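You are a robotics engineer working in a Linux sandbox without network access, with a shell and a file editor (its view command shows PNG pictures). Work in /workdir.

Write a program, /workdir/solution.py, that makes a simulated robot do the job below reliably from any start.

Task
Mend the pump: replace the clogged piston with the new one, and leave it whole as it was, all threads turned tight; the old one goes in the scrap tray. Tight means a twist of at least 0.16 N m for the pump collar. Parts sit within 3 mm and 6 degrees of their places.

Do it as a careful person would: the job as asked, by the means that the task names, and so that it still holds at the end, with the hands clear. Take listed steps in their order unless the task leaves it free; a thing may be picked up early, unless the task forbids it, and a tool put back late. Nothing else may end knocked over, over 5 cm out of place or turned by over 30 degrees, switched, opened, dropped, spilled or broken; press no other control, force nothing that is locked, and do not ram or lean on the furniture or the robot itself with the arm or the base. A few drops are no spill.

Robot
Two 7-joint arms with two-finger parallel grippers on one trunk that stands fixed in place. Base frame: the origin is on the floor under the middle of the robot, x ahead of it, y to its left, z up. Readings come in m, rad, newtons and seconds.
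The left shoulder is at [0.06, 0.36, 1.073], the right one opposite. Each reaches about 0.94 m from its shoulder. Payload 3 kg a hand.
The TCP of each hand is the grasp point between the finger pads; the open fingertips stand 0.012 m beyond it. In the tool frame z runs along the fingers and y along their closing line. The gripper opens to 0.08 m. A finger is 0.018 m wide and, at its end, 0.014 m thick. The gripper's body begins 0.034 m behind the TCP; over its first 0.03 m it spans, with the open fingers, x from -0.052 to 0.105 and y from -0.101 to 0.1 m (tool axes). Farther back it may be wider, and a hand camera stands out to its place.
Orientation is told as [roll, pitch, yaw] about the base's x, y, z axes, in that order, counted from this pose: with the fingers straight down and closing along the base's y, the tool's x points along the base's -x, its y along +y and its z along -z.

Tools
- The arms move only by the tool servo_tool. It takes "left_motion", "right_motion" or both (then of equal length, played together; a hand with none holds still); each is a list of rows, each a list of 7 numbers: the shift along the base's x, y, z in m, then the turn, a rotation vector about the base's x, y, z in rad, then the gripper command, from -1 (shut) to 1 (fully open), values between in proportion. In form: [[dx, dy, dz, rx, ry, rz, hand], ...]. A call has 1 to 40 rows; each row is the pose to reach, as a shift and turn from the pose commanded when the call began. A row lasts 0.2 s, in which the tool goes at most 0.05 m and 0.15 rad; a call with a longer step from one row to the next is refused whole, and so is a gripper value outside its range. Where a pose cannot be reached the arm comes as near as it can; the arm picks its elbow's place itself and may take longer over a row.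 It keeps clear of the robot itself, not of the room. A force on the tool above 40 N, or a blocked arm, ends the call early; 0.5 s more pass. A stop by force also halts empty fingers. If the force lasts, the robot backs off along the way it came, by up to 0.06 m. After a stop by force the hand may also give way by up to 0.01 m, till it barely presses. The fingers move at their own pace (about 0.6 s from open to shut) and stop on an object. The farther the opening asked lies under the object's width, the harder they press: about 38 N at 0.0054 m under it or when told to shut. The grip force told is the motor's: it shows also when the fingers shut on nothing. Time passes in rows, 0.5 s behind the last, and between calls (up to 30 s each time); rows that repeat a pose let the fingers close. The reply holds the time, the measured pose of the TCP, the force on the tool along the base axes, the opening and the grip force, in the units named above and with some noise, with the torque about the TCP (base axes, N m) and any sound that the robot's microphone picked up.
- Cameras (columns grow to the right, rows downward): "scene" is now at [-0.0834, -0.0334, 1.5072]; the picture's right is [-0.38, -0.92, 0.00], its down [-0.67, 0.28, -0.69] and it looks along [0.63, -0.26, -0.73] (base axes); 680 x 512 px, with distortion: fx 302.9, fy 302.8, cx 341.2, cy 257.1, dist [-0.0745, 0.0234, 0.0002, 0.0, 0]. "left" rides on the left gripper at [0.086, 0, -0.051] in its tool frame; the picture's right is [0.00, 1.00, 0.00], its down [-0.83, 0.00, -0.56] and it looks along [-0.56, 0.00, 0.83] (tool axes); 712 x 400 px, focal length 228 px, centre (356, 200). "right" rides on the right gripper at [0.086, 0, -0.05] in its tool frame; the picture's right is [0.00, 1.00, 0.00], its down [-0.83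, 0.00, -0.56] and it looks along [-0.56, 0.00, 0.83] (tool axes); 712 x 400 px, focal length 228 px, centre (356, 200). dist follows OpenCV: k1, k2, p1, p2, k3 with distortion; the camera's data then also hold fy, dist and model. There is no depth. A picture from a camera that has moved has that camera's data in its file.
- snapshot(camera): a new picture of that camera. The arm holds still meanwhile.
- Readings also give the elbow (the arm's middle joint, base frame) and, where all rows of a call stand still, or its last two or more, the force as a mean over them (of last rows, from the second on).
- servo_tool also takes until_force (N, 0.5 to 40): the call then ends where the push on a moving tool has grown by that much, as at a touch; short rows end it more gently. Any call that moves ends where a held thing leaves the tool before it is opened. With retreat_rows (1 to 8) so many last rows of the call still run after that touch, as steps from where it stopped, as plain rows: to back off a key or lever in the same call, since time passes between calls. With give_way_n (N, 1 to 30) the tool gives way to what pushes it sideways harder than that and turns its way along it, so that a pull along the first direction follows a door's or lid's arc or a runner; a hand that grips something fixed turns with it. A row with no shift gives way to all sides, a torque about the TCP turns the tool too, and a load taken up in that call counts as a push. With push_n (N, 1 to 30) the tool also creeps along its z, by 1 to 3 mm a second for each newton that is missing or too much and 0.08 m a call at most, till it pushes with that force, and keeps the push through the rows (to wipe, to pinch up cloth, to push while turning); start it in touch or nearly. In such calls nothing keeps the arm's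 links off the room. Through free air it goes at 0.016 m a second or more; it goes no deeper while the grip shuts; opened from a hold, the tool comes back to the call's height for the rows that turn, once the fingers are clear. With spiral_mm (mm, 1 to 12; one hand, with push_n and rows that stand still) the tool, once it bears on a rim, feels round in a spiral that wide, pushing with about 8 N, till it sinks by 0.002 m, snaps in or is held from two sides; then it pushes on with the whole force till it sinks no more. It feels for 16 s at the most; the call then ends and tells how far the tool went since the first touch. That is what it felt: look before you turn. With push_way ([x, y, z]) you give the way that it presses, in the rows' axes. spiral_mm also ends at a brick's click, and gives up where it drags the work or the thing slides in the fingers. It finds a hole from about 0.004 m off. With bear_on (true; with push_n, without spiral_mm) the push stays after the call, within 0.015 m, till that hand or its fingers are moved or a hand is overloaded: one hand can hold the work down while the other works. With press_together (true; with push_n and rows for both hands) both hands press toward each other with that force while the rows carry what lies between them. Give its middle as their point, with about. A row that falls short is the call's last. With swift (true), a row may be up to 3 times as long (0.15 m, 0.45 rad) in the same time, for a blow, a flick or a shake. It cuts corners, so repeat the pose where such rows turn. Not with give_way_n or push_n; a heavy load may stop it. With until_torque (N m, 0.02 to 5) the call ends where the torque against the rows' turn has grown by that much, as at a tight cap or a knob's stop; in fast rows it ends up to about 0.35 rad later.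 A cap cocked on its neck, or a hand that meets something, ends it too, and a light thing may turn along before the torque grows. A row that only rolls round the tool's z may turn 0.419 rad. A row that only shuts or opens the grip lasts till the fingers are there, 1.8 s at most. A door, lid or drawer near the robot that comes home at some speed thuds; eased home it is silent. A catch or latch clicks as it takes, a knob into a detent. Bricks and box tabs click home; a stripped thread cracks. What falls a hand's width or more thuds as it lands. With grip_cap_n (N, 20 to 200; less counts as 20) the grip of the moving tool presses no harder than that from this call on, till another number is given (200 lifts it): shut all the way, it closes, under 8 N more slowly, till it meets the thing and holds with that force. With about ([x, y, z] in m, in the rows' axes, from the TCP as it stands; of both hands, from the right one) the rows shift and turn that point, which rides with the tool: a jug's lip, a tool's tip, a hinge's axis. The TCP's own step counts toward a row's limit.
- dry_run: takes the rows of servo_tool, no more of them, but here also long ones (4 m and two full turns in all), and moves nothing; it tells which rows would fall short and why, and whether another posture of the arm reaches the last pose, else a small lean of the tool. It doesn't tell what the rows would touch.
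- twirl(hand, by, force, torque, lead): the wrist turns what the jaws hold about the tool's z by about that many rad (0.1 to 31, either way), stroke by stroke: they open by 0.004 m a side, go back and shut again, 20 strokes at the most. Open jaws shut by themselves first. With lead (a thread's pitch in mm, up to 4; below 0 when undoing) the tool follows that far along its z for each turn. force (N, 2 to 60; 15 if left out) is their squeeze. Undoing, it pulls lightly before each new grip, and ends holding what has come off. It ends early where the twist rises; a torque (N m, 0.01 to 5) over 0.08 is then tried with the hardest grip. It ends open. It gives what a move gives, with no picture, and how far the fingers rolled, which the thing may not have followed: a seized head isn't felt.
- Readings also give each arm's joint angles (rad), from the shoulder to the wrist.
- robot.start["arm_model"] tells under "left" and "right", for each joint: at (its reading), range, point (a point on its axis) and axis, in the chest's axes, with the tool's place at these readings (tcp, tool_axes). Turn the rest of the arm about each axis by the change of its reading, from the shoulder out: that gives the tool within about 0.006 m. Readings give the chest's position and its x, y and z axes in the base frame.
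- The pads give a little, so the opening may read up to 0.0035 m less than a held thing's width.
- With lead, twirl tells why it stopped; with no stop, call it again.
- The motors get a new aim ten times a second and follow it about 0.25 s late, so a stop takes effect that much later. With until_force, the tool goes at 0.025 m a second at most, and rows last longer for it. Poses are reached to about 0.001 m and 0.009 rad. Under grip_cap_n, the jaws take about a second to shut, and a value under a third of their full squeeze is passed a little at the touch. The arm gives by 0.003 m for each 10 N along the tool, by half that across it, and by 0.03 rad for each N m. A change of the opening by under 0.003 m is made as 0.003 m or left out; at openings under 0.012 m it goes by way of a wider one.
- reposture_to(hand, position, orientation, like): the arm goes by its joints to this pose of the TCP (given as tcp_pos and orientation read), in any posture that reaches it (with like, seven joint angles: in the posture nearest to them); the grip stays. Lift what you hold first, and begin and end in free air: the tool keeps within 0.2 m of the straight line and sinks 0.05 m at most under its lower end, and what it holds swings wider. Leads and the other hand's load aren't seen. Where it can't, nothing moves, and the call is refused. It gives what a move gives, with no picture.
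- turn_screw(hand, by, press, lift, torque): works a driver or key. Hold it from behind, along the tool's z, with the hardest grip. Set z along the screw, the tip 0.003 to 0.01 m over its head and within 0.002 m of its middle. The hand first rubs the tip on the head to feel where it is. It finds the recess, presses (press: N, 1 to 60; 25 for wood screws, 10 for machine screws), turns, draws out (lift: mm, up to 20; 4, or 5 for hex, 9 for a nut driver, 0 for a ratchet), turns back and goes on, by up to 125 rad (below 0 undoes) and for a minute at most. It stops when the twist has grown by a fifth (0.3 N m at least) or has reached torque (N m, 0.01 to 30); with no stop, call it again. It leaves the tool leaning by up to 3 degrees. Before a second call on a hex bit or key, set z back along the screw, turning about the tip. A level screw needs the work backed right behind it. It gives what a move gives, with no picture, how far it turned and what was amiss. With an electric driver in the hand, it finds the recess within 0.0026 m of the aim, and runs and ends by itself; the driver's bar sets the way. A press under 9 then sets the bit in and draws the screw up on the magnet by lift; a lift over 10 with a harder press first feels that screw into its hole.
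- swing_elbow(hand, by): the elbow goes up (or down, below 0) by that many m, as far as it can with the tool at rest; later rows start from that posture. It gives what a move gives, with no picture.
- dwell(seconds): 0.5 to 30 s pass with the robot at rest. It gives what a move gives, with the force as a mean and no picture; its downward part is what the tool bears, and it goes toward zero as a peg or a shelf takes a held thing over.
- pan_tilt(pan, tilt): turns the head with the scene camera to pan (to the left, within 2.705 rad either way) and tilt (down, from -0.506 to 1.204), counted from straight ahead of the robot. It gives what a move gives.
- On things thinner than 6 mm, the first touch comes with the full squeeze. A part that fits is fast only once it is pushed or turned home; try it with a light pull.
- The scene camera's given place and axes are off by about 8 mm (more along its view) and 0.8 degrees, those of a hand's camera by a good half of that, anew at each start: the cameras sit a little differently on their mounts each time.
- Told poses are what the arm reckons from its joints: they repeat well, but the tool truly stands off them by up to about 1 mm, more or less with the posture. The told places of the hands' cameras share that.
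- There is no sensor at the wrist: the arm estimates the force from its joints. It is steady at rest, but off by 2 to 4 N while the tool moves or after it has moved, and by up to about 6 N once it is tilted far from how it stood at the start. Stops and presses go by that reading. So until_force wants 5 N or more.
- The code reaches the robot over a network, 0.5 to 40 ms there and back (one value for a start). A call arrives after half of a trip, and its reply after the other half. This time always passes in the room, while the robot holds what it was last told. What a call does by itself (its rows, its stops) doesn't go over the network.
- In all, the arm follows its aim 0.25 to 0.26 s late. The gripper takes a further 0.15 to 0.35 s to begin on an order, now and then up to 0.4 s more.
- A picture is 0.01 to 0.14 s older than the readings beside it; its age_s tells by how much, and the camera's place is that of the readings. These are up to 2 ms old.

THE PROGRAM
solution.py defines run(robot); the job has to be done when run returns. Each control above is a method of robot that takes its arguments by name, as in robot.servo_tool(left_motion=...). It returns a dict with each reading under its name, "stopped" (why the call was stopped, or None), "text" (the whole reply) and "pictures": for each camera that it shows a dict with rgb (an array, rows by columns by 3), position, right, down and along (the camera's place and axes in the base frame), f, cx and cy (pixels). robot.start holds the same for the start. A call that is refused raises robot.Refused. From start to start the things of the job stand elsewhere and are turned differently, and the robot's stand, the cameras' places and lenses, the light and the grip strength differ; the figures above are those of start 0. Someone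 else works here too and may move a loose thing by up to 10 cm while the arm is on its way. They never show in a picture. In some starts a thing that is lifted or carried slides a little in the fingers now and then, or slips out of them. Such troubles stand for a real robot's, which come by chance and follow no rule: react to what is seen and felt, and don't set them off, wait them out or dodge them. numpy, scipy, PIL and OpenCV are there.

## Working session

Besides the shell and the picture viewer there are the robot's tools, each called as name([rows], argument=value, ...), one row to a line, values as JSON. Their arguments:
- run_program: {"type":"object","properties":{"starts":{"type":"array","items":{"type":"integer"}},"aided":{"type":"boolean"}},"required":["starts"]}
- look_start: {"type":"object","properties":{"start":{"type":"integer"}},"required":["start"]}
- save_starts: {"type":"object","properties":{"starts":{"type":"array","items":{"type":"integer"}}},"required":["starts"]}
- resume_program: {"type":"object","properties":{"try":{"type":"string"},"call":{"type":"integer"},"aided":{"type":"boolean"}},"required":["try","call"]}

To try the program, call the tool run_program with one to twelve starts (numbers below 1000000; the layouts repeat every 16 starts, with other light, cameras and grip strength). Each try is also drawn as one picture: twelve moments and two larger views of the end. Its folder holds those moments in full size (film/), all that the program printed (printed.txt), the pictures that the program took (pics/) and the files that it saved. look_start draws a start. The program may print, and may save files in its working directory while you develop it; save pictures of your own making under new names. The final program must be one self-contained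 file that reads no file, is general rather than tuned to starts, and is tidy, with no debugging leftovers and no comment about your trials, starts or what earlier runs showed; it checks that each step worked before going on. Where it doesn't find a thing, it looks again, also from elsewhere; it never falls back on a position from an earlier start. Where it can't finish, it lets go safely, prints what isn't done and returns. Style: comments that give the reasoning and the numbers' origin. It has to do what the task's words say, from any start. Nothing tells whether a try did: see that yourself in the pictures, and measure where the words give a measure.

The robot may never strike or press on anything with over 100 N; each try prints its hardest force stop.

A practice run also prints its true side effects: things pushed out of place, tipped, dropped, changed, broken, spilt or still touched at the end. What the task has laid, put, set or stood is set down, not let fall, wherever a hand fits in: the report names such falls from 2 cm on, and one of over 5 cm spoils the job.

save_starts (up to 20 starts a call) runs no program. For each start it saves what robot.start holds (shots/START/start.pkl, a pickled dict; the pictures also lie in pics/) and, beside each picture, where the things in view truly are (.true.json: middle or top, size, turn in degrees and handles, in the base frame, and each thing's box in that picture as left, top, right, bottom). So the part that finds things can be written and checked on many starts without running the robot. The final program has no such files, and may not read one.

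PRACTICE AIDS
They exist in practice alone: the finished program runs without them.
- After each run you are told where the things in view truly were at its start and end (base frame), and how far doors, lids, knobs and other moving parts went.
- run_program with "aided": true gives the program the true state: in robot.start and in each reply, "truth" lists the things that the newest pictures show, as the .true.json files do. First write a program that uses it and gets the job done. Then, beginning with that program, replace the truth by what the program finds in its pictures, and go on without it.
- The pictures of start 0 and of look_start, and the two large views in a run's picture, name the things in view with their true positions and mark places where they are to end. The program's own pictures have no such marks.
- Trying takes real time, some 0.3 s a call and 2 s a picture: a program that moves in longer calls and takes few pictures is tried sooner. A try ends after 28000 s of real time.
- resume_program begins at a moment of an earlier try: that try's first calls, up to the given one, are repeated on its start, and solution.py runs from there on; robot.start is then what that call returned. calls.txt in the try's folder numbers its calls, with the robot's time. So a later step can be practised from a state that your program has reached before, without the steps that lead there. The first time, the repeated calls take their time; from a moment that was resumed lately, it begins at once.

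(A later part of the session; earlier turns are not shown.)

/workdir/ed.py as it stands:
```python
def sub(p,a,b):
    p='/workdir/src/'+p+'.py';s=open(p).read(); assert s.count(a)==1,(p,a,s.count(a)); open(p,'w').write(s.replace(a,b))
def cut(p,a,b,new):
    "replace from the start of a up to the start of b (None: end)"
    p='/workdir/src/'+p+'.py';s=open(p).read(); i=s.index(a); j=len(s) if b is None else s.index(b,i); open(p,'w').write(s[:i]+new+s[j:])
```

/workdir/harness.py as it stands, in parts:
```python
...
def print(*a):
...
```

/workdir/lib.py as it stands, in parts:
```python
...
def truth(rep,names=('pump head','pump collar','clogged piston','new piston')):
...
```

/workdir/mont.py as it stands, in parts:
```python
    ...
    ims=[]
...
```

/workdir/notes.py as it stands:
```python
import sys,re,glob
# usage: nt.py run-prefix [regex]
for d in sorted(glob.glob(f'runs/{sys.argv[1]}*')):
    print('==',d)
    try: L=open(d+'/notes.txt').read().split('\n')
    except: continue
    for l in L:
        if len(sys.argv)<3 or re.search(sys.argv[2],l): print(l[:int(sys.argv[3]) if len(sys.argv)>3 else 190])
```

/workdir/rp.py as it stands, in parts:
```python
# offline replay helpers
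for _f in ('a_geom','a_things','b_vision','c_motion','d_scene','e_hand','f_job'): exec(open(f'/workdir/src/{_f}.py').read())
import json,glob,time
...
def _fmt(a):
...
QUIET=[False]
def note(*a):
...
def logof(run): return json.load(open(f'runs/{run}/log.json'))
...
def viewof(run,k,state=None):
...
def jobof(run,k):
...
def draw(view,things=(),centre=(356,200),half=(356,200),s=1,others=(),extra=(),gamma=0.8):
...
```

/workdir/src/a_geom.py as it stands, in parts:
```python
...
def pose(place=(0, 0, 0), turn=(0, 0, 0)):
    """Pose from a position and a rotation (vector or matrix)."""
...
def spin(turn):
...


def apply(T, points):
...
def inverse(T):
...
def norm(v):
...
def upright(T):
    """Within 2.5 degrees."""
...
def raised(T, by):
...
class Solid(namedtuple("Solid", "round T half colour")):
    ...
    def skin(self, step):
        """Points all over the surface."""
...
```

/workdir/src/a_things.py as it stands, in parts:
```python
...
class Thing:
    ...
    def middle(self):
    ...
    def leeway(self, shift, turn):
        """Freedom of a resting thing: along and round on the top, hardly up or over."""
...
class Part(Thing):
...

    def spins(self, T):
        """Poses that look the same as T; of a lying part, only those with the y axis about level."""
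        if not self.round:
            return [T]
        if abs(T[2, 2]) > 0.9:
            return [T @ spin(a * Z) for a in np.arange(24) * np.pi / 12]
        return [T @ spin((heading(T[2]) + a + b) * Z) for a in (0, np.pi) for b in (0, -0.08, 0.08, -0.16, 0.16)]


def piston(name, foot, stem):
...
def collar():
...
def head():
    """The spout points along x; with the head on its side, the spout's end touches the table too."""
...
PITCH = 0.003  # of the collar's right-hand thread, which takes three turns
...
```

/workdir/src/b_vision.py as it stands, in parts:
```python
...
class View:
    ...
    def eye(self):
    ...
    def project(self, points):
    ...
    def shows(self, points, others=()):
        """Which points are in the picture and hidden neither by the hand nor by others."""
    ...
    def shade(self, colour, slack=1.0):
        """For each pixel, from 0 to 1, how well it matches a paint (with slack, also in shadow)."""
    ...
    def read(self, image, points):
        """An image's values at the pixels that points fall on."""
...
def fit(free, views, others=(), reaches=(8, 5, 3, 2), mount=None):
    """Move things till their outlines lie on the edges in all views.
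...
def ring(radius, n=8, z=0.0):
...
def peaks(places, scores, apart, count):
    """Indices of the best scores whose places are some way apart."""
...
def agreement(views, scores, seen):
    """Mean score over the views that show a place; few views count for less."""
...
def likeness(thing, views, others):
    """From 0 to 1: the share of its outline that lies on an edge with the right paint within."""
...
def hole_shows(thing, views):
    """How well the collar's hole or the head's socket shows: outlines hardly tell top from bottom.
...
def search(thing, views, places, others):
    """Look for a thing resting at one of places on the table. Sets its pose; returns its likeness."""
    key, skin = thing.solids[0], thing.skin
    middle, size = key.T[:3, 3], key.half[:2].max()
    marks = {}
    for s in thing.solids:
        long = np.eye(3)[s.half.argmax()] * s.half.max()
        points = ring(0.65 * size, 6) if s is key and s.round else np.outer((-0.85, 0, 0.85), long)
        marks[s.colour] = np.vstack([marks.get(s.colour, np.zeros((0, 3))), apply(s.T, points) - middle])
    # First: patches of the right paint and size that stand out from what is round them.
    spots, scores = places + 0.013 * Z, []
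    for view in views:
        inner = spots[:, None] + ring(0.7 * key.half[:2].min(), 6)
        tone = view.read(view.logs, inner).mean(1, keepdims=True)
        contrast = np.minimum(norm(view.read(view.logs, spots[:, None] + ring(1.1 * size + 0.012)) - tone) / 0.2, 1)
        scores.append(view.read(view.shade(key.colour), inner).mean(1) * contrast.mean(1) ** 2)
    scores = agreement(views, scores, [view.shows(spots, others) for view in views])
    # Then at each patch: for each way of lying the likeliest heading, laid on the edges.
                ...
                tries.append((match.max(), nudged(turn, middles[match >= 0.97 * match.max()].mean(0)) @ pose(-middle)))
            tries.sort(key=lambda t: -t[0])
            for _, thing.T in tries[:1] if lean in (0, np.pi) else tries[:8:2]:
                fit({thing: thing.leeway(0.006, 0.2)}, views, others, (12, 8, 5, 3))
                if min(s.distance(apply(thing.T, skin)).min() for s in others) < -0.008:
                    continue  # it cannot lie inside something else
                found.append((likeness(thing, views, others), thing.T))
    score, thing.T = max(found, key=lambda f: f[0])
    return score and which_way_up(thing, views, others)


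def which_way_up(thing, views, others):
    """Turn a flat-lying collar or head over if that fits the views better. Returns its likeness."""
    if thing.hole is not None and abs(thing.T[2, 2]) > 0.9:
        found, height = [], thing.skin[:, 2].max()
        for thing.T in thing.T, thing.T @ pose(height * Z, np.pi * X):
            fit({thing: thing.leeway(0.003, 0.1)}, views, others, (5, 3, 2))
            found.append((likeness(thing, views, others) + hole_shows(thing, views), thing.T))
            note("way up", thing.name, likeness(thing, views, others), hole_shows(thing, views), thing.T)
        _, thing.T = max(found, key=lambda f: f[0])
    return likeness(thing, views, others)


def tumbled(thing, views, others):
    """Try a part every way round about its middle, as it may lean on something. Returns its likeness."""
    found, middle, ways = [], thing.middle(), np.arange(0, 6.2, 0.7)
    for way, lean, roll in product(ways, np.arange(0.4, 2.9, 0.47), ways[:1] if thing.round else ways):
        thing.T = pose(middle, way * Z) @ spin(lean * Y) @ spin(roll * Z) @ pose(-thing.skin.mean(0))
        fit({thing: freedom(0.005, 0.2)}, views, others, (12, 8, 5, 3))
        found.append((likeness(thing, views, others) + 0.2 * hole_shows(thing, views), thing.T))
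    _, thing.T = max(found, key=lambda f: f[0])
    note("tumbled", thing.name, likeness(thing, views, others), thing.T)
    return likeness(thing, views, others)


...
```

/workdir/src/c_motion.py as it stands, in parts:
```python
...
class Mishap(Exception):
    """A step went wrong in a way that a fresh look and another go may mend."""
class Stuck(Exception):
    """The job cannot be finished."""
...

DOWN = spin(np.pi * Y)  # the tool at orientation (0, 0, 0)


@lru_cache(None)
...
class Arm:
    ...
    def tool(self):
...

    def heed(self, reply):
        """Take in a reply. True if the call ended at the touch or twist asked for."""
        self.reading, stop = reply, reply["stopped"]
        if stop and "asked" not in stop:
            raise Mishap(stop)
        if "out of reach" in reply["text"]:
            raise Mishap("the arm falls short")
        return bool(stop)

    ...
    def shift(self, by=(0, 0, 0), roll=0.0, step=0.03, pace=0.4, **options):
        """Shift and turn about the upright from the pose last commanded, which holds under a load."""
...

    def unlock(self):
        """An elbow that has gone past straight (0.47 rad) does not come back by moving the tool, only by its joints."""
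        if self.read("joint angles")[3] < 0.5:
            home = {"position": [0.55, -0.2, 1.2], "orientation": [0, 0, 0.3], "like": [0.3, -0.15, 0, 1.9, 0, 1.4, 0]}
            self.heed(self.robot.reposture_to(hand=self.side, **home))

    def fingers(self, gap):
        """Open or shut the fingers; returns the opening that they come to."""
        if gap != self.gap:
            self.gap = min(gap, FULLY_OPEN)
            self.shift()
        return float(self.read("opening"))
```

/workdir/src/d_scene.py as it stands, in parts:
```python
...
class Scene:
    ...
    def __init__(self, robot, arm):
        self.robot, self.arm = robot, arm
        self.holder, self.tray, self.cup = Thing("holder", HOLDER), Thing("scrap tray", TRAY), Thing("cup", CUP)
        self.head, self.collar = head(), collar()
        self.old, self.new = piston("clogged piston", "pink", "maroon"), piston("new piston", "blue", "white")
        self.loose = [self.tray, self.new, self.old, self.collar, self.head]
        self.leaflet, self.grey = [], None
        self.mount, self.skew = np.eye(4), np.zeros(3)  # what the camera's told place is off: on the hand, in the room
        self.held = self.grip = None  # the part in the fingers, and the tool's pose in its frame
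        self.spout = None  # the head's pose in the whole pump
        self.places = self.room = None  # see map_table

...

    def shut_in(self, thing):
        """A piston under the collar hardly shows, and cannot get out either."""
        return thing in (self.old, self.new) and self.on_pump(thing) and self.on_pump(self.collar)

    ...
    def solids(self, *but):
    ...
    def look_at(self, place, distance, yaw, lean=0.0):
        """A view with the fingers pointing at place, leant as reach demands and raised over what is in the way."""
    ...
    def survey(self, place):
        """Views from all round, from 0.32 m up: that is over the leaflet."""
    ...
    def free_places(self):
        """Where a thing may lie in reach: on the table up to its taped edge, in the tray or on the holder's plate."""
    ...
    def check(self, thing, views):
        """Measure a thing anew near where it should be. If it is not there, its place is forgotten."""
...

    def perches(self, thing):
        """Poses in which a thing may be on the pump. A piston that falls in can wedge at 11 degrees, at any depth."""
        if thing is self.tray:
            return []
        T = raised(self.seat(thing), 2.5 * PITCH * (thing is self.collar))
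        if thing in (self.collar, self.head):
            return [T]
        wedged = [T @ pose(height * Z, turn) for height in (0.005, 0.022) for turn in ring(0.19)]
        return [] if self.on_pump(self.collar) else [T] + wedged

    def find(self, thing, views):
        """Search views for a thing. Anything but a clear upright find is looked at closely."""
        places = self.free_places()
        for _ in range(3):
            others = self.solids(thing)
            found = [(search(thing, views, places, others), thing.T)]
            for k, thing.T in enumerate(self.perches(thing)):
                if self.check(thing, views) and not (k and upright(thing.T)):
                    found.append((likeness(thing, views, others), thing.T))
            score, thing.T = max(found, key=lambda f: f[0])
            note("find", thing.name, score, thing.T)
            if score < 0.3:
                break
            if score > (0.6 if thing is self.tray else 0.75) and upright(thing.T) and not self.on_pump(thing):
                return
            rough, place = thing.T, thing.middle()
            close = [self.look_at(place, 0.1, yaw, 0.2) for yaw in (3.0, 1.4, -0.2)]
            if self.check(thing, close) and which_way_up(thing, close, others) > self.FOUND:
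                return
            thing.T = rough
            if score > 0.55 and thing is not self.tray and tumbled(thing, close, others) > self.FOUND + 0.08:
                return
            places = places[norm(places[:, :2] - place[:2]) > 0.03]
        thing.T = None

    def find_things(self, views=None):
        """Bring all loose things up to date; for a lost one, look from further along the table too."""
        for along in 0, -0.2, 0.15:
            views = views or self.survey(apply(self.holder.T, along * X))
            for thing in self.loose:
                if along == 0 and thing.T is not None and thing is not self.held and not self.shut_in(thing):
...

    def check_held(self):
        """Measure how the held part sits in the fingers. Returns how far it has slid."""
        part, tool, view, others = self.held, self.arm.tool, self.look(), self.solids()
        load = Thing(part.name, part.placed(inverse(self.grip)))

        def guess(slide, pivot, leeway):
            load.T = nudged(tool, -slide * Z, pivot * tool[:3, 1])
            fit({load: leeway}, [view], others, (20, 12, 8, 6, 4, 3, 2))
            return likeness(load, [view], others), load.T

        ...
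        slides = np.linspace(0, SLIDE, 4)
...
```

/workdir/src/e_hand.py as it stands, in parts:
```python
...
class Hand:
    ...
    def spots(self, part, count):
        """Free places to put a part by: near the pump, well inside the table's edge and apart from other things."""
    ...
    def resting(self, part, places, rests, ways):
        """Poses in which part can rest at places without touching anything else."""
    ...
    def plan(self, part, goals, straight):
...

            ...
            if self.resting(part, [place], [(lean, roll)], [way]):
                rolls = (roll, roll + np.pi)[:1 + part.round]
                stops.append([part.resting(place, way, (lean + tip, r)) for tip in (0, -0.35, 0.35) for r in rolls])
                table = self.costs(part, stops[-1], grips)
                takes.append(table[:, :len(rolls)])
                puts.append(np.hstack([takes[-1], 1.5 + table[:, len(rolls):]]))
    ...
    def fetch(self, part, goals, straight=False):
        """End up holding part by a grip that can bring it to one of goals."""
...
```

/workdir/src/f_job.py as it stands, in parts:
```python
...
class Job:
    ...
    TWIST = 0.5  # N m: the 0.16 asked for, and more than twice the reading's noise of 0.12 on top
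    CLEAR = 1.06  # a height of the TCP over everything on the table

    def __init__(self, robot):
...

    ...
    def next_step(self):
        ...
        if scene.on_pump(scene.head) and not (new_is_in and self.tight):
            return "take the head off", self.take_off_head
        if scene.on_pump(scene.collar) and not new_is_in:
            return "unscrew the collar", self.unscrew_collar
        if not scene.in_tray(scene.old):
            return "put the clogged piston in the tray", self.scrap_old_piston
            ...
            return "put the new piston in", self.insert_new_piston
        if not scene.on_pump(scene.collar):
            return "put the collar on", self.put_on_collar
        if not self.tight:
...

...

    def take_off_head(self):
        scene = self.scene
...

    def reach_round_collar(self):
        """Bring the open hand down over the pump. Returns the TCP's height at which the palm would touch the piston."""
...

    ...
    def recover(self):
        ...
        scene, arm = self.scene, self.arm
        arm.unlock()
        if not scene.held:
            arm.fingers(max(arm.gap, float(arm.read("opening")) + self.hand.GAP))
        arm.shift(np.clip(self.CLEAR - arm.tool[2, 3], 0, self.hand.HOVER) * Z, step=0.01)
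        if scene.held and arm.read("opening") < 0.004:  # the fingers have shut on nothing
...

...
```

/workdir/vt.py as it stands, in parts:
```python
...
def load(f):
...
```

```bash
cd /workdir; python3 notes.py 025_start50 'head|!!|plan|stops' 190 | grep -v "check head 0.[01]" | tail -34 | cut -c1-200
```

```text
 603.5 p46 plan cost 0.20 0.03 [array([ 0.66, -0.45,  0.76,  0.02, -0.17,  0.  ,  0.11])]
 606.6 p47 held head 0.43 -0.70 free 0.55 [-0.24  0.12  0.37] [ 0.01  3.7  -0.01]
 611.5 p47 lowered head [0.28 0.07 3.32] [0. 0.]
 614.4 p48 check head 0.35 <681.9 -441.1 739.9 lean 0.0 to 123 x 66.1> moved [0.15 7.77 0.06]
 614.4 p48 ##   but: the head has not stayed where it was put
 637.5 p52 way up head 0.63 0.00 <664.4 -445.2 740.1 lean 0.0 to -64 x -87.6>
 637.5 p52 way up head 0.59 -0.01 <662.8 -444.4 763.8 lean 180.0 to 113 x -87.1>
 637.5 p52 find head 0.63 <664.4 -445.2 740.1 lean 0.0 to -64 x -87.6>
 657.8 p55 check head 0.55 <663.5 -445.3 740.0 lean 0.0 to -113 x -88.2> moved [-0.9  -0.08 -0.09]
 657.8 p55 way up head 0.55 0.00 <663.5 -445.3 740.0 lean 0.1 to -126 x -88.5>
 657.8 p55 way up head 0.58 0.00 <663.4 -445.4 761.4 lean 179.9 to 57 x -92.9>
 657.8 p55 tumbled head 0.60 <662.9 -446.3 740.3 lean 3.7 to 68 x -82.6>
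 657.8 p55 find head 0.52 <623.2 -415.7 753.9 lean 92.3 to -143 x -52.2>
 704.0 p58 check head 0.41 <621.1 -418.3 742.7 lean 104.0 to -146 x -55.8> moved [ -2.14  -2.59 -11.18]
 704.0 p58 find head 0.59 <399.0 57.7 757.7 lean 86.9 to -80 x -168.6>
 727.5 p61 tumbled head 0.37 <375.8 59.1 760.1 lean 85.0 to -44 x 16.2>
 779.7 p65 find head 0.64 <604.6 -426.1 755.4 lean 90.8 to 53 x -37.1>
 800.7 p68 check head 0.39 <607.4 -430.7 745.0 lean 96.6 to 48 x -42.3> moved [  2.76  -4.61 -10.42]
 800.7 p68 tumbled head 0.47 <620.7 -433.3 744.2 lean 107.9 to 135 x 24.2>
 800.7 p68 find head 0.53 <716.9 -507.6 757.7 lean 87.9 to -126 x -36.0>
 846.7 p71 find head 0.53 <678.1 -453.3 757.8 lean 87.8 to -171 x -82.0>
 868.3 p74 check head 0.47 <673.7 -446.3 751.7 lean 89.0 to -180 x -90.2> moved [-4.42  7.03 -6.1 ]
 887.6 p78 find head 0.52 <680.6 -472.6 756.2 lean 90.7 to -148 x 121.5>
 906.5 p81 check head 0.23 <681.0 -475.6 757.0 lean 91.5 to -153 x 117.0> moved [ 0.36 -2.95  0.81]
 906.5 p81 find head 0.51 <634.9 -420.8 757.6 lean 85.6 to -123 x -34.4>
 927.9 p84 check head 0.27 <630.5 -422.5 763.0 lean 81.4 to -118 x -28.8> moved [-4.39 -1.75  5.32]
 927.9 p84 way up head 0.65 0.00 <662.4 -445.5 740.2 lean 0.0 to -4 x 168.6>
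 927.9 p84 way up head 0.59 -0.01 <662.4 -445.7 763.8 lean 180.0 to -150 x 170.6>
 927.9 p84 find head 0.65 <662.4 -445.5 740.2 lean 0.0 to -4 x 168.6>
 949.0 p87 check head 0.58 <663.4 -446.5 740.0 lean 0.0 to -21 x 170.8> moved [ 0.95 -1.02 -0.16]
 949.0 p87 way up head 0.59 0.00 <663.4 -446.5 740.0 lean 0.0 to -28 x 171.3>
 949.0 p87 way up head 0.58 -0.01 <663.3 -446.5 761.8 lean 180.0 to 168 x 169.9>
 949.0 p87 tumbled head 0.63 <673.4 -450.1 749.1 lean 83.6 to 160 x 102.7>
 949.0 p87 ## Not finished, because the head is not to be found. Still to do: find the parts, and all after it.
```

```bash
cd /workdir; cat > t24.py <<'E'
exec(open('rp.py').read())
ims=[]
run='025_start50'
for k in (46,47,48,53,54,55):
    v=viewof(run,k);t=v.truth.get('pump head');print(k,t)
    j=jobof(run,k);h=j.scene.head
    if j.scene.held: h.T=v.tool@inverse(j.scene.grip)
    ims.append(draw(v,[h],np.array(t['centre']),100,1))
run='025_start52'
N=[l for l in open(f'runs/{run}/notes.txt') if 'collar' in l or 'plan cost' in l]
i=[k for k,l in enumerate(N) if 'not stayed' in l][0]
print(''.join(l[:175].rstrip()+'\n' for l in N[i-9:i+22] if 'check collar 0.0' not in l))
cv2.imwrite('v/a.png',np.hstack(ims))
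E
python3 t24.py
```

```text
46 {'name': 'pump head', 'centre': [0.683, -0.43, 0.78], 'size': [0.032, 0.072, 0.024], 'yaw': 175.0, 'tilt': 20, 'foot_top_z': [0.761, 0.799]}
47 {'name': 'pump head', 'centre': [0.673, -0.431, 0.777], 'size': [0.032, 0.072, 0.024], 'yaw': 173.0, 'tilt': 38, 'foot_top_z': [0.754, 0.801]}
48 {'name': 'pump head', 'centre': [0.677, -0.431, 0.752], 'size': [0.032, 0.072, 0.024], 'yaw': 134.0, 'tilt': 0, 'foot_top_z': [0.74, 0.764]}
53 {'name': 'pump head', 'centre': [0.677, -0.431, 0.752], 'size': [0.032, 0.072, 0.024], 'yaw': 134.0, 'tilt': 0, 'foot_top_z': [0.74, 0.764]}
54 {'name': 'pump head', 'centre': [0.677, -0.431, 0.752], 'size': [0.032, 0.072, 0.024], 'yaw': 134.0, 'tilt': 0, 'foot_top_z': [0.74, 0.764]}
55 {'name': 'pump head', 'centre': [0.677, -0.431, 0.752], 'size': [0.032, 0.072, 0.024], 'yaw': 134.0, 'tilt': 0, 'foot_top_z': [0.74, 0.764]}
 359.6 p33 way up collar 0.78 0.60 <712.3 -79.1 760.0 lean 180.0 to 167 x 103.1>
 359.6 p33 way up collar 0.82 -0.23 <712.2 -79.1 739.5 lean 0.1 to -31 x 103.1>
 359.6 p33 ## put the collar on
 359.6 p33 plan cost 4.50 0.05 [array([ 0.71, -0.09,  0.76,  0.94,  0.22, -0.  , -1.34]), array([ 0.66, -0.12,  0.78, -0.22, -0.12,  0.  , -1.07])]
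 396.6 p34 check collar 0.92 <711.3 -78.7 761.0 lean 180.0 to 171 x 103.2> moved [-1.03  0.4   0.97]
 402.9 p34 plan cost 0.66 0.05 [array([ 0.66, -0.12,  0.78, -0.22, -0.12,  0.  , -1.07])]
 408.0 p35 held collar 0.87 0.00 free 0.90 [ 0.09 -0.95 -0.69] [ 0.24 -6.32  0.09]
 413.3 p35 lowered collar [ 0.05 -0.71 -0.88] [0. 0.]
 416.2 p36 check collar 0.42 <660.9 -137.2 753.1 lean 78.0 to -67 x -68.1> moved [  3.35 -15.38 -13.54]
 416.2 p36 ##   but: the collar has not stayed where it was put
 437.9 p40 way up collar 0.91 -0.15 <673.8 -162.5 739.6 lean 0.0 to 63 x 126.0>
 437.9 p40 way up collar 0.92 0.30 <673.6 -162.1 759.4 lean 180.0 to -117 x 126.0>
 437.9 p40 find collar 0.92 <673.6 -162.1 759.4 lean 180.0 to -117 x 126.0>
 456.0 p43 check collar 0.82 <673.5 -161.5 759.9 lean 179.9 to -129 x 126.0> moved [-0.17  0.63  0.47]
 456.0 p43 way up collar 0.83 0.60 <673.5 -161.5 760.0 lean 179.7 to -132 x 126.0>
 456.0 p43 way up collar 0.78 -0.25 <673.4 -161.8 739.6 lean 0.2 to 46 x 126.0>
 456.0 p43 ## put the collar on
 456.0 p43 plan cost 4.49 0.05 [array([ 0.67, -0.17,  0.76,  0.96,  0.1 , -0.  , -1.47]), array([ 0.66, -0.12,  0.78, -0.22, -0.12,  0.  , -1.07])]
 492.8 p44 check collar 0.93 <672.7 -161.1 761.0 lean 179.7 to -132 x 96.0> moved [-0.83  0.43  1.01]
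 499.1 p44 plan cost 0.66 0.06 [array([ 0.66, -0.12,  0.78, -0.22, -0.12,  0.  , -1.07])]
 504.6 p45 held collar 0.86 0.00 free 0.85 [-0.3  -1.18 -1.54] [ 0.27 -1.26  0.09]
 510.1 p45 lowered collar [-0.45 -0.61 -0.58] [0. 0.]
 513.4 p46 check collar 0.43 <661.0 -137.2 757.1 lean 91.9 to -63 x 117.9> moved [  3.37 -15.41  -9.51]
 513.4 p46 ##   but: the collar has not stayed where it was put
 535.4 p50 way up collar 0.91 0.45 <669.9 -151.9 759.2 lean 180.0 to -167 x -76.9>
 535.4 p50 way up collar 0.89 -0.23 <670.0 -152.3 739.2 lean 0.0 to 42 x -76.9>
 535.4 p50 find collar 0.91 <669.9 -151.9 759.2 lean 180.0 to -167 x -76.9>
 553.6 p53 check collar 0.92 <669.7 -151.5 759.8 lean 179.9 to -143 x -76.9> moved [-0.2   0.4   0.55]
 553.6 p53 way up collar 0.91 0.60 <669.7 -151.5 759.8 lean 179.7 to -143 x -76.9>
```

View /workdir/v/a.png

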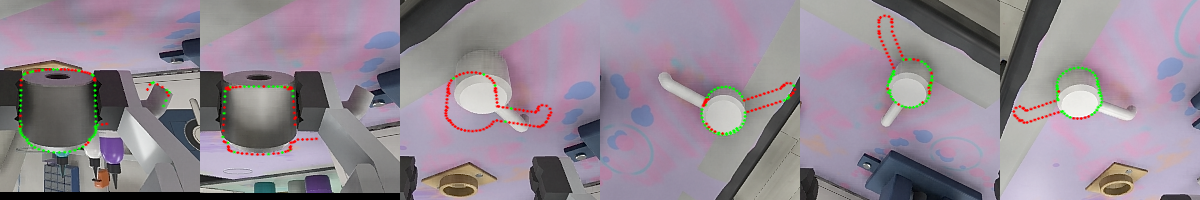

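```bash
cd /workdir; grep -v "check clogged piston 0.[0-3]" runs/025_start56/notes.txt | awk '$1>204' | cut -c1-185 | sed -n '4,48p' | grep -v "check \(scrap\|new\|head\)"; cat > t24.py <<'E'
exec(open('rp.py').read())
ims=[]
run='025_start53'
for k in (11,12,13,14):
    v=viewof(run,k);t=v.truth.get('pump head');P=np.array([.441,-.081,.756])
    ims.append(draw(v,[],P,50,3));u,w=v.project(P).astype(int)
    print(t and t['tilt'],(v.logs[w-3:w+4,u-3:u+4]-v.grey).mean((0,1)),v.shade('white')[w-3:w+4,u-3:u+4].mean())
cv2.imwrite('v/a.png',np.hstack(ims))
E
python3 t24.py
```

```text
 204.3 p17 find clogged piston 0.33 <753.6 -196.9 754.3 lean 102.3 to 79 x -101.2>
 222.7 p20 find clogged piston 0.28 <767.5 -130.9 740.3 lean 0.1 to -124 x -176.6>
 222.7 p20 check collar 0.60 <696.8 -58.6 855.0 lean 2.7 to -138 x -0.7> moved [-3.1   1.31 23.75]
 222.7 p20 find collar 0.60 <696.8 -58.6 855.0 lean 2.7 to -138 x -0.7>
 247.6 p23 check collar 0.85 <698.1 -59.7 824.1 lean 2.1 to -18 x -0.3> moved [  1.28  -1.11 -30.93]
 247.6 p23 way up collar 0.83 -0.19 <698.2 -59.7 823.8 lean 2.1 to -16 x 0.3>
 247.6 p23 way up collar 0.81 0.06 <699.1 -59.9 843.9 lean 177.9 to 163 x 0.1>
 267.3 p27 check clogged piston 0.78 <699.6 -59.2 798.4 lean 0.0 to 0 x 0.3> moved [-0.38  0.71  0.1 ]
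 267.3 p27 check clogged piston 0.79 <699.9 -59.4 799.3 lean 1.8 to 176 x -1.3> moved [-0.03  0.54 -4.  ]
 267.3 p27 check clogged piston 0.77 <699.4 -59.1 799.6 lean 0.7 to -176 x -0.4> moved [-0.58  0.76 -3.66]
 267.3 p27 check clogged piston 0.77 <699.1 -59.6 799.5 lean 0.5 to 144 x 0.7> moved [-0.8   0.34 -3.84]
 267.3 p27 check clogged piston 0.78 <699.4 -60.1 799.0 lean 1.3 to 140 x 2.1> moved [-0.59 -0.26 -4.34]
 267.3 p27 check clogged piston 0.76 <699.8 -60.1 800.0 lean 1.9 to 160 x 2.3> moved [-0.13 -0.2  -3.25]
 267.3 p27 check clogged piston 0.79 <700.4 -60.4 798.0 lean 2.8 to 156 x 1.0> moved [ 0.46 -0.55 -5.34]
 267.3 p27 check clogged piston 0.80 <700.5 -59.6 800.6 lean 2.9 to 176 x 0.0> moved [ 0.57  0.24 -2.71]
 267.3 p27 check clogged piston 0.77 <700.3 -59.3 800.5 lean 2.5 to -178 x -1.7> moved [ 0.39  0.61 -2.78]
 267.3 p27 check clogged piston 0.45 <698.9 -58.8 815.3 lean 16.0 to -151 x -16.6> moved [-1.08  1.12 -4.95]
 267.3 p27 check clogged piston 0.75 <700.6 -59.8 802.5 lean 3.9 to 180 x 0.3> moved [  0.65   0.12 -17.81]
 267.3 p27 check clogged piston 0.74 <700.6 -59.4 802.5 lean 3.7 to -178 x -2.9> moved [  0.61   0.5  -17.82]
 267.3 p27 find clogged piston 0.80 <700.5 -59.6 800.6 lean 2.9 to 176 x 0.0>
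 285.4 p30 check clogged piston 0.90 <700.0 -59.7 797.9 lean 0.4 to 174 x 0.0> moved [-0.52 -0.02 -2.64]
 285.4 p30 ## put the clogged piston in the tray
 285.4 p30 plan cost 0.01 0.01 [array([ 0.7 , -0.06,  0.86, -0.  , -0.01,  0.  ,  0.52]), array([ 0.44, -0.06,  0.8 ,  0.  ,  0.  ,  0.  ,  1.05])]
 290.0 p31 check clogged piston 0.93 <699.8 -59.7 797.7 lean 0.4 to 174 x 30.0> moved [-0.23 -0.07 -0.25]
 295.8 p31 plan cost 0.00 0.01 [array([ 0.44, -0.06,  0.8 ,  0.  ,  0.  ,  0.  ,  1.05])]
 301.9 p31 ## !! dropped clogged piston [-217.   -0.  113.]
 303.8 p31 ##   but: injected
 303.8 p31 ## get clear
 325.7 p35 check collar 0.15 <710.1 -56.0 844.0 lean 177.9 to 162 x -0.8> moved [10.95  3.93  0.07]
 325.7 p35 find clogged piston 0.70 <502.0 -68.6 759.7 lean 81.5 to -178 x -179.0>
 342.6 p38 check clogged piston 0.67 <501.8 -66.9 757.7 lean 76.8 to -177 x -177.7> moved [-0.27  1.72 -2.05]
 342.6 p38 check collar 0.04 <699.3 -59.4 822.6 lean 2.6 to 114 x 0.4> moved [-0.6   0.51 -8.7 ]
 342.6 p38 find collar 0.38 <209.5 -100.3 767.3 lean 91.0 to -101 x 79.1>
 363.9 p41 check collar 0.21 <202.4 -100.3 775.7 lean 93.5 to -94 x 87.4> moved [-7.15 -0.05  8.42]
 363.9 p41 way up collar 0.35 -0.04 <193.5 -78.1 760.5 lean 180.0 to -2 x -88.3>
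 363.9 p41 way up collar 0.23 0.01 <193.1 -76.9 740.6 lean 0.0 to 166 x -88.3>
 363.9 p41 check collar 0.04 <699.3 -59.4 822.6 lean 2.6 to 114 x 0.4> moved [-0.6   0.51 -8.7 ]
 363.9 p41 find collar 0.35 <193.5 -78.1 760.5 lean 180.0 to -2 x -88.3>
 384.5 p44 check collar 0.19 <190.0 -73.5 760.5 lean 180.0 to 21 x -88.3> moved [-3.47  4.55 -0.  ]
 384.5 p44 way up collar 0.35 -0.03 <193.5 -168.5 760.5 lean 180.0 to 9 x -65.4>
 384.5 p44 way up collar 0.20 0.04 <193.7 -167.3 740.5 lean 0.0 to -175 x -65.4>
 384.5 p44 check collar 0.04 <699.3 -59.4 822.6 lean 2.6 to 114 x 0.4> moved [-0.6   0.51 -8.7 ]
90 [-0.28 -0.31 -0.39] 0.29296625
90 [-0.22 -0.28 -0.32] 0.8002348
90 [-0.07 -0.32 -0.34] 0.08605156
90 [ 0.07 -0.22 -0.24] 0.22367433
```

View /workdir/v/a.png

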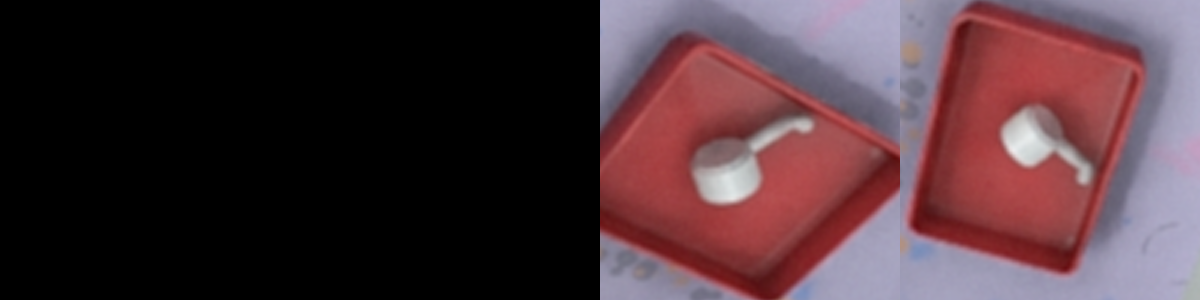

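```bash
cd /workdir; cat > t29.py <<'E'
exec(open('rp.py').read())
L=logof('025_start56')
for k in (17,20,21,22,23,27,30,31):
    print(k,[(t['centre'],t['tilt']) for t in L[k]['truth'] if t['name']=='pump collar'],end=';')
print()
run='025_start53'
for ks in ((11,12,13,14),(24,25,26,27)):
    j=jobof(run,ks[-1]);s=j.scene;h=s.head;h.T=None;views=[viewof(run,k,ks[-1]) for k in ks];places=s.free_places();others=s.solids(h)
    key=h.solids[0];size=key.half[:2].max();spots,scores=places+.013*Z,[];parts=[]
    for view in views:
        inner = spots[:, None] + ring(0.7 * key.half[:2].min(), 6)
        tone = view.read(view.logs, inner).mean(1, keepdims=True)
        contrast = np.minimum(norm(view.read(view.logs, spots[:, None] + ring(1.1 * size + 0.012)) - tone) / 0.2, 1)
        scores.append(view.read(view.shade(key.colour), inner).mean(1) * contrast.mean(1) ** 2);parts.append(tone[:,0]-view.grey)
    seen=[view.shows(spots, others) for view in views];sc=agreement(views, scores, seen)
    near=np.where(norm(places[:,:2]-(.445,-.065))<.025)[0];i=near[sc[near].argmax()]
    print(len(near),places[i],sc[i],[round(float(x[i]),2) for x in scores],[x[i] for x in seen],np.array(parts)[:,i]);print([(places[k][:2],round(sc[k],2)) for k in peaks(places,sc,.025,5)])
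E
python3 t29.py
```

```text
17 [([0.698, -0.059, 0.873], 47)];20 [([0.699, -0.06, 0.834], 0)];21 [([0.699, -0.06, 0.834], 0)];22 [([0.699, -0.06, 0.834], 0)];23 [([0.699, -0.06, 0.834], 0)];27 [([0.699, -0.06, 0.834], 0)];30 [([0.699, -0.06, 0.834], 0)];31 [([0.699, -0.06, 0.834], 0)];
78 [ 0.44 -0.06  0.74] 0.5013766655555139 [0.01, 0.0, 0.75, 0.55] [np.False_, np.False_, np.True_, np.True_] [[ 0.05 -0.04  0.11]
 [-0.11 -1.14 -1.15]
 [ 0.19  0.12  0.1 ]
 [ 0.26  0.11  0.09]]
[(array([ 0.24, -0.08]), np.float64(0.67)), (array([ 0.24, -0.06]), np.float64(0.65)), (array([ 0.24, -0.12]), np.float64(0.64)), (array([ 0.24, -0.03]), np.float64(0.64)), (array([ 0.24, -0.01]), np.float64(0.64))]
78 [ 0.45 -0.07  0.74] 0.5678136452384618 [0.61, 0.48, 0.63, 0.89] [np.True_, np.True_, np.True_, np.True_] [[0.31 0.23 0.2 ]
 [0.23 0.13 0.1 ]
 [0.25 0.17 0.15]
 [0.3  0.25 0.23]]
[(array([0.24, 0.01]), np.float64(0.65)), (array([0.24, 0.08]), np.float64(0.65)), (array([ 0.24, -0.06]), np.float64(0.65)), (array([ 0.24, -0.08]), np.float64(0.65)), (array([ 0.24, -0.03]), np.float64(0.64))]
```

```bash
cd /workdir; grep -n -m4 -B4 "out of reach" runs/025_start56/notes.txt | cut -c1-220 | tail -22; python3 - <<'E'
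import json
L=json.load(open('/workdir/runs/025_start56/log.json'));print(len(L),L[-1]['tcp'],L[-1]['ori'],L[-1]['q'])
E
```

```text
148- 465.9 p57 find collar 0.33 <206.7 -80.4 767.0 lean 92.6 to -104 x 78.0>
149- 486.4 p60 check collar 0.15 <202.1 -82.5 769.8 lean 92.9 to -108 x 74.2> moved [-4.57 -2.18  2.77]
150- 511.8 p64 check collar 0.03 <698.6 -57.5 835.1 lean 6.3 to 127 x -0.2> moved [-1.33  2.42  3.83]
151- 511.8 p64 find collar 0.37 <218.0 -34.8 767.6 lean 89.1 to -125 x -120.2>
152: 520.5 p64 > right hand out of reach, approached as far as the arm can: row 15 (row 15: joint 1, 7 at its end (1 is at the shoulder); short by 0.008 m and 0.017 ra
153- 524.1 p64 ##   but: the arm falls short
154- 524.1 p64 ## get clear
155: 524.8 p64 > right hand out of reach, approached as far as the arm can: row 1 (row 1: joint 1, 7 at its end (1 is at the shoulder); short by 0.006 m and 0.0 rad)
156- 525.5 p64 ##   but: the arm falls short
157- 525.5 p64 ## get clear
158: 526.2 p64 > right hand out of reach, approached as far as the arm can: row 1 (row 1: joint 1, 7 at its end (1 is at the shoulder); short by 0.006 m and 0.0 rad)
159- 527.0 p64 ##   but: the arm falls short
160- 527.0 p64 ## get clear
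161: 527.7 p64 > right hand out of reach, approached as far as the arm can: row 1 (row 1: joint 1, 7 at its end (1 is at the shoulder); short by 0.006 m and 0.0 rad)
73 [0.6262, -0.0936, 1.0602] [-0.038, 0.246, -2.852] [1.723, 0.922, -1.611, 1.93, 1.098, 1.185, -3.641]
```

```bash
cd /workdir; cat > /tmp/e.py <<'E'
from ed import *
sub('b_vision','''    # First: patches of the right paint and size that stand out from what is round them.''','''    # First: patches of the right paint and size that stand out from what is round them. A strip of
    # tape does not: it runs on in two opposite directions.''')
sub('b_vision','''        contrast = np.minimum(norm(view.read(view.logs, spots[:, None] + ring(1.1 * size + 0.012)) - tone) / 0.2, 1)
        scores.append(view.read(view.shade(key.colour), inner).mean(1) * contrast.mean(1) ** 2)
''','''        contrast = np.minimum(norm(view.read(view.logs, spots[:, None] + ring(1.1 * size + 0.012, 16)) - tone) / 0.2, 1)
        alone = np.maximum(contrast[:, :8], contrast[:, 8:]).min(1)
        scores.append(view.read(view.shade(key.colour), inner).mean(1) * contrast.mean(1) * alone)
''')
cut('b_vision','def which_way_up(','def tumbled(','''def which_way_round(thing, views, others):
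    """Turn a flat-lying collar or head over, or the spout elsewhere, if that fits better. Returns its likeness."""
    if thing.hole is not None and abs(thing.T[2, 2]) > 0.9:
        found, first, over = [], thing.T, pose(thing.skin[:, 2].max() * Z, np.pi * X)
        for flip, way in product((np.eye(4), over), (0,) if thing.round else np.arange(0, 6.2, 0.3)):
            thing.T = first @ spin(way * Z) @ flip
            fit({thing: thing.leeway(0.003, 0.15)}, views, others, (6, 4, 2))
            found.append((likeness(thing, views, others) + hole_shows(thing, views), thing.T))
        _, thing.T = max(found, key=lambda f: f[0])
        note("way round", thing.name, likeness(thing, views, others), hole_shows(thing, views), thing.T)
    return likeness(thing, views, others)


''')
sub('b_vision','return score and which_way_up(','return score and which_way_round(')
cut('d_scene','    def perches(self, thing):','    def check_held(','''    def perches(self, thing):
        """Poses in which a thing may be on the pump, the proper one first.

        A collar that falls on can stay on the piston's shoulder; a piston that falls in can wedge at 11 degrees.
        """
        if thing is self.tray or (thing in (self.old, self.new) and self.on_pump(self.collar)):
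            return []
        seat = self.seat(thing)
        if thing in (self.head, self.collar):
            return [raised(seat, high) for high in ((0.005, 0.03) if thing is self.collar else (0,))]
        return [seat] + [seat @ pose(high * Z, turn) for high in (0.005, 0.022) for turn in ring(0.19)]

    def find(self, thing, views):
        """Search views for a thing. Anything but a clear upright find on the table is looked at closely."""
        places, others, found = self.free_places(), self.solids(thing), []
        for k, thing.T in enumerate(self.perches(thing)):
            if self.check(thing, views):
                found.append((likeness(thing, views, others) - 0.05 * (k > 0), thing.T))
        for _ in range(3):
            score, thing.T = max(found + [(search(thing, views, places, others), thing.T)], key=lambda f: f[0])
            note("find", thing.name, score, thing.T)
            if score < 0.3:
                break
            rough, place, on_pump = thing.T, thing.middle(), self.on_pump(thing)
            if score > (0.6 if thing is self.tray else 0.75) and upright(rough) and not on_pump:
                return
            close = [self.look_at(place, 0.1, yaw, 0.2) for yaw in (3.0, 1.4, -0.2)]
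            if self.check(thing, close) and (likeness if on_pump else which_way_round)(thing, close, others) > self.FOUND:
                return
            thing.T = rough
            if score > 0.55 and thing is not self.tray and tumbled(thing, close, others) > self.FOUND + 0.08:
                return
            places, found = places[norm(places[:, :2] - place[:2]) > 0.03], [] if on_pump else found
        thing.T = None

    def find_things(self, views=None):
        """Bring all loose things up to date; for a lost one, look from further along the table too."""
        for along in 0, -0.2, 0.15, 0:
            views = views or self.survey(apply(self.holder.T, along * X))
            for thing in self.loose:
                if along == 0 and thing.T is not None and thing is not self.held and not self.shut_in(thing):
                    self.check(thing, views)
                if thing.T is None:
                    self.find(thing, views)
            lost, views = [thing.name for thing in self.loose if thing.T is None], None
            if not lost:
                return
        raise Stuck(f"the {lost[0]} is not to be found")

''')
sub('d_scene','self.loose = [self.tray, self.new, self.old, self.collar, self.head]','self.loose = [self.tray, self.collar, self.head, self.old, self.new]  # each may hide the later ones')
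sub('d_scene','''    def shut_in(self''','''    def on_thread(self):
        """The collar is down on the barrel, not caught on the piston's shoulder 23 mm higher."""
        return self.on_pump(self.collar) and self.collar.T[2, 3] < self.seat(self.collar)[2, 3] + 3 * PITCH + 0.01

    def shut_in(self''')
sub('f_job','''        if scene.on_pump(scene.collar) and not new_is_in:
            return "unscrew the collar", self.unscrew_collar
''','''        if scene.on_thread() and not new_is_in:
            return "unscrew the collar", self.unscrew_collar
        if scene.on_pump(scene.collar) and not new_is_in:
            return "lift the collar off", lambda: self.lift_off(scene.collar)
''')
sub('f_job','''        if not scene.on_pump(scene.collar):
            return "put the collar on"''','''        if not scene.on_thread():
            return "put the collar on"''')
sub('f_job','return "take the head off", self.take_off_head','return "take the head off", lambda: self.lift_off(scene.head)')
cut('f_job','    def take_off_head(self):','    def reach_round_collar','''    def lift_off(self, part):
        self.snapped = False
        self.hand.fetch(part, [part.T], straight=True)

''')
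sub('e_hand','''                rolls = (roll, roll + np.pi)[:1 + part.round]
                stops.append([part.resting(place, way, (lean + tip, r)) for tip in (0, -0.35, 0.35) for r in rolls])
''','''                rolls = (roll, roll + np.pi)[:1 + part.round]
                tips = [0] + [tip for tip in (-0.35, 0.35) if part.tips_back((lean, roll), tip)]
                stops.append([part.resting(place, way, (lean + tip, r)) for tip in tips for r in rolls])
''')
sub('a_things','''    def spins(self, T):''','''    def tips_back(self, rest, tip):
        """Whether it falls back into rest from tip off: its middle must still be rising at half as much again."""
        low, high = (self.resting(0 * Z, 0, (rest[0] + k * tip, rest[1])) for k in (1, 1.5))
        return apply(high - low, self.skin.mean(0))[2] > 0

    def spins(self, T):''')
cut('c_motion','    def unlock(self):','    def fingers(','''    def regain_posture(self):
        """After falling short, a joint is at its end or the elbow past straight; only a move by the joints undoes that."""
        def go(position, orientation, like):
            self.heed(self.robot.reposture_to(hand=self.side, position=position, orientation=orientation, like=like))

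        with suppress(Mishap, self.robot.Refused):  # aim at where it is, so that it can rise into free air
            go(*(self.read(name).tolist() for name in ("tcp_pos", "orientation", "joint angles")))
            self.shift(max(0, CLEAR - self.tool[2, 3]) * Z)
        go([0.55, -0.2, 1.2], [0, 0, 0.3], [0.3, -0.15, 0, 1.9, 0, 1.4, 0])  # in the middle of all joints' ranges

''')
sub('c_motion','''        if "out of reach" in reply["text"]:
            raise Mishap("the arm falls short")
''','''        if self.fell_short():
            raise Mishap("the arm falls short")
''')
sub('c_motion','''    def heed(self, reply):''','''    def fell_short(self):
        return "out of reach" in self.reading["text"]

    def heed(self, reply):''')
sub('c_motion','''DOWN = spin(np.pi * Y)  # the tool at orientation (0, 0, 0)
''','''DOWN = spin(np.pi * Y)  # the tool at orientation (0, 0, 0)
CLEAR = 1.06  # a height of the TCP over everything on the table
''')
sub('f_job','''    CLEAR = 1.06  # a height of the TCP over everything on the table
''','')
sub('f_job','        arm.unlock()\n','        if arm.fell_short():\n            arm.regain_posture()\n')
E
python3 /tmp/e.py; sed -i 's/self\.CLEAR/CLEAR/g' src/f_job.py; ./build.sh x_drop.py; cat > t29.py <<'E'
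exec(open('rp.py').read())
for p in (head(),collar(),piston('p','a','b')): print(p.name,[(r,[t for t in(-.35,.35) if p.tips_back(r,t)]) for r in {(l,ro) for l,_ in p.rests for s,ro in p.rests if 0<s<3}])
for run,ks,name in (('025_start53',(11,12,13,14),'head'),('025_start53',(24,25,26,27),'head'),('025_start50',(49,50,51,52),'head'),('024_start50',(35,36,37,38),'head'),('025_start52',(37,38,39,40),'collar'),('023_start38',(56,57,58,59),'new'),('025_start56',(32,33,34,35),'old')):
    j=jobof(run,ks[-1]);s=j.scene;h=getattr(s,name);h.T=None;views=[viewof(run,k,ks[-1]) for k in ks];t=time.time();QUIET[0]=True
    sc=search(h,views,s.free_places(),s.solids(h));tr=[v.truth[n] for v in views for n in v.truth if h.name in n]
    print(run,name,round(sc,2),_fmt(h.T),h.T is not None and h.middle()*1000,tr and (tr[0]['centre'],tr[0]['tilt']),round(time.time()-t),'s')
E
timeout 500 python3 t29.py; cat t16.py | head -20; ls shots | wc -l
```

```text
head [((0, -1.33), [-0.35, 0.35]), ((1.5707963267948966, -1.33), [-0.35]), ((0, 1.33), [-0.35, 0.35]), ((1.5707963267948966, 1.33), [-0.35]), ((3.141592653589793, -1.33), [-0.35, 0.35]), ((3.141592653589793, 1.33), [-0.35, 0.35])]
collar [((1.5707963267948966, 0), [-0.35]), ((3.141592653589793, 0), [-0.35, 0.35]), ((0, 0), [-0.35, 0.35])]
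p [((1.68, 0), [-0.35, 0.35]), ((0, 0), [])]
025_start53 head 0.47 <236.0 -6.4 759.0 lean 88.3 to 5 x -85.0> [251.21 -14.43 757.23] ([0.441, -0.081, 0.756], 90) 5 s
025_start53 head 0.47 <224.9 150.1 753.0 lean 92.2 to 5 x -86.1> [239.93 142.11 749.97] ([0.441, -0.081, 0.756], 90) 5 s
025_start50 head 0.82 <663.7 -445.4 740.5 lean 0.0 to -119 x 44.5> [ 670.41 -438.78  754.98] ([0.677, -0.431, 0.752], 0) 8 s
024_start50 head 0.87 <798.2 -487.4 763.3 lean 180.0 to 46 x -110.7> [ 794.9  -496.24  748.86] ([0.792, -0.505, 0.752], 180) 7 s
025_start52 collar 0.92 <673.6 -162.1 759.4 lean 180.0 to -117 x 126.0> [ 673.63 -162.15  746.77] ([0.673, -0.162, 0.75], 180) 3 s
023_start38 new 0.95 <900.5 -239.5 755.8 lean 98.7 to -41 x 139.3> [ 924.87 -260.87  750.85] ([0.931, -0.267, 0.751], 98) 1 s
025_start56 old 0.71 <502.1 -68.7 759.9 lean 81.3 to -178 x -179.0> [469.74 -69.69 764.91] ([0.461, -0.069, 0.768], 77) 1 s
exec(open('rp.py').read())
for run,k in (('017_start3',-1),('017_start13',-1)):
    j=jobof(run,k);s=j.scene;h=j.hand
    print(run,_fmt(s.holder.T),_fmt(s.new.T),_fmt(inverse(s.holder.T)@s.new.T), len(h.grips[s.new]))
    t=time.time()
    try:
        r=h.plan(s.new,s.new.spins(s.seat(s.new)),False);print('ok',_fmt(r[1]@r[0].T),r[2] and _fmt(r[2][0]))
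    except Stuck as e: print(e)
    first=h.costs(s.new,s.new.spins(s.new.T),h.grips[s.new]);print('feasible',np.isfinite(first).sum(),time.time()-t)
ims=[]
for run,k in (('017_start3',-1),('017_start13',-1)):
    j=jobof(run,k);s=j.scene
    ims.append(topmap(s,j.hand.spots(s.new,8),800))
    ims.append(draw(viewof(run,k),s.loose+[s.holder],extra=s.leaflet))
mont(ims,'v/a.png',2)
18
```

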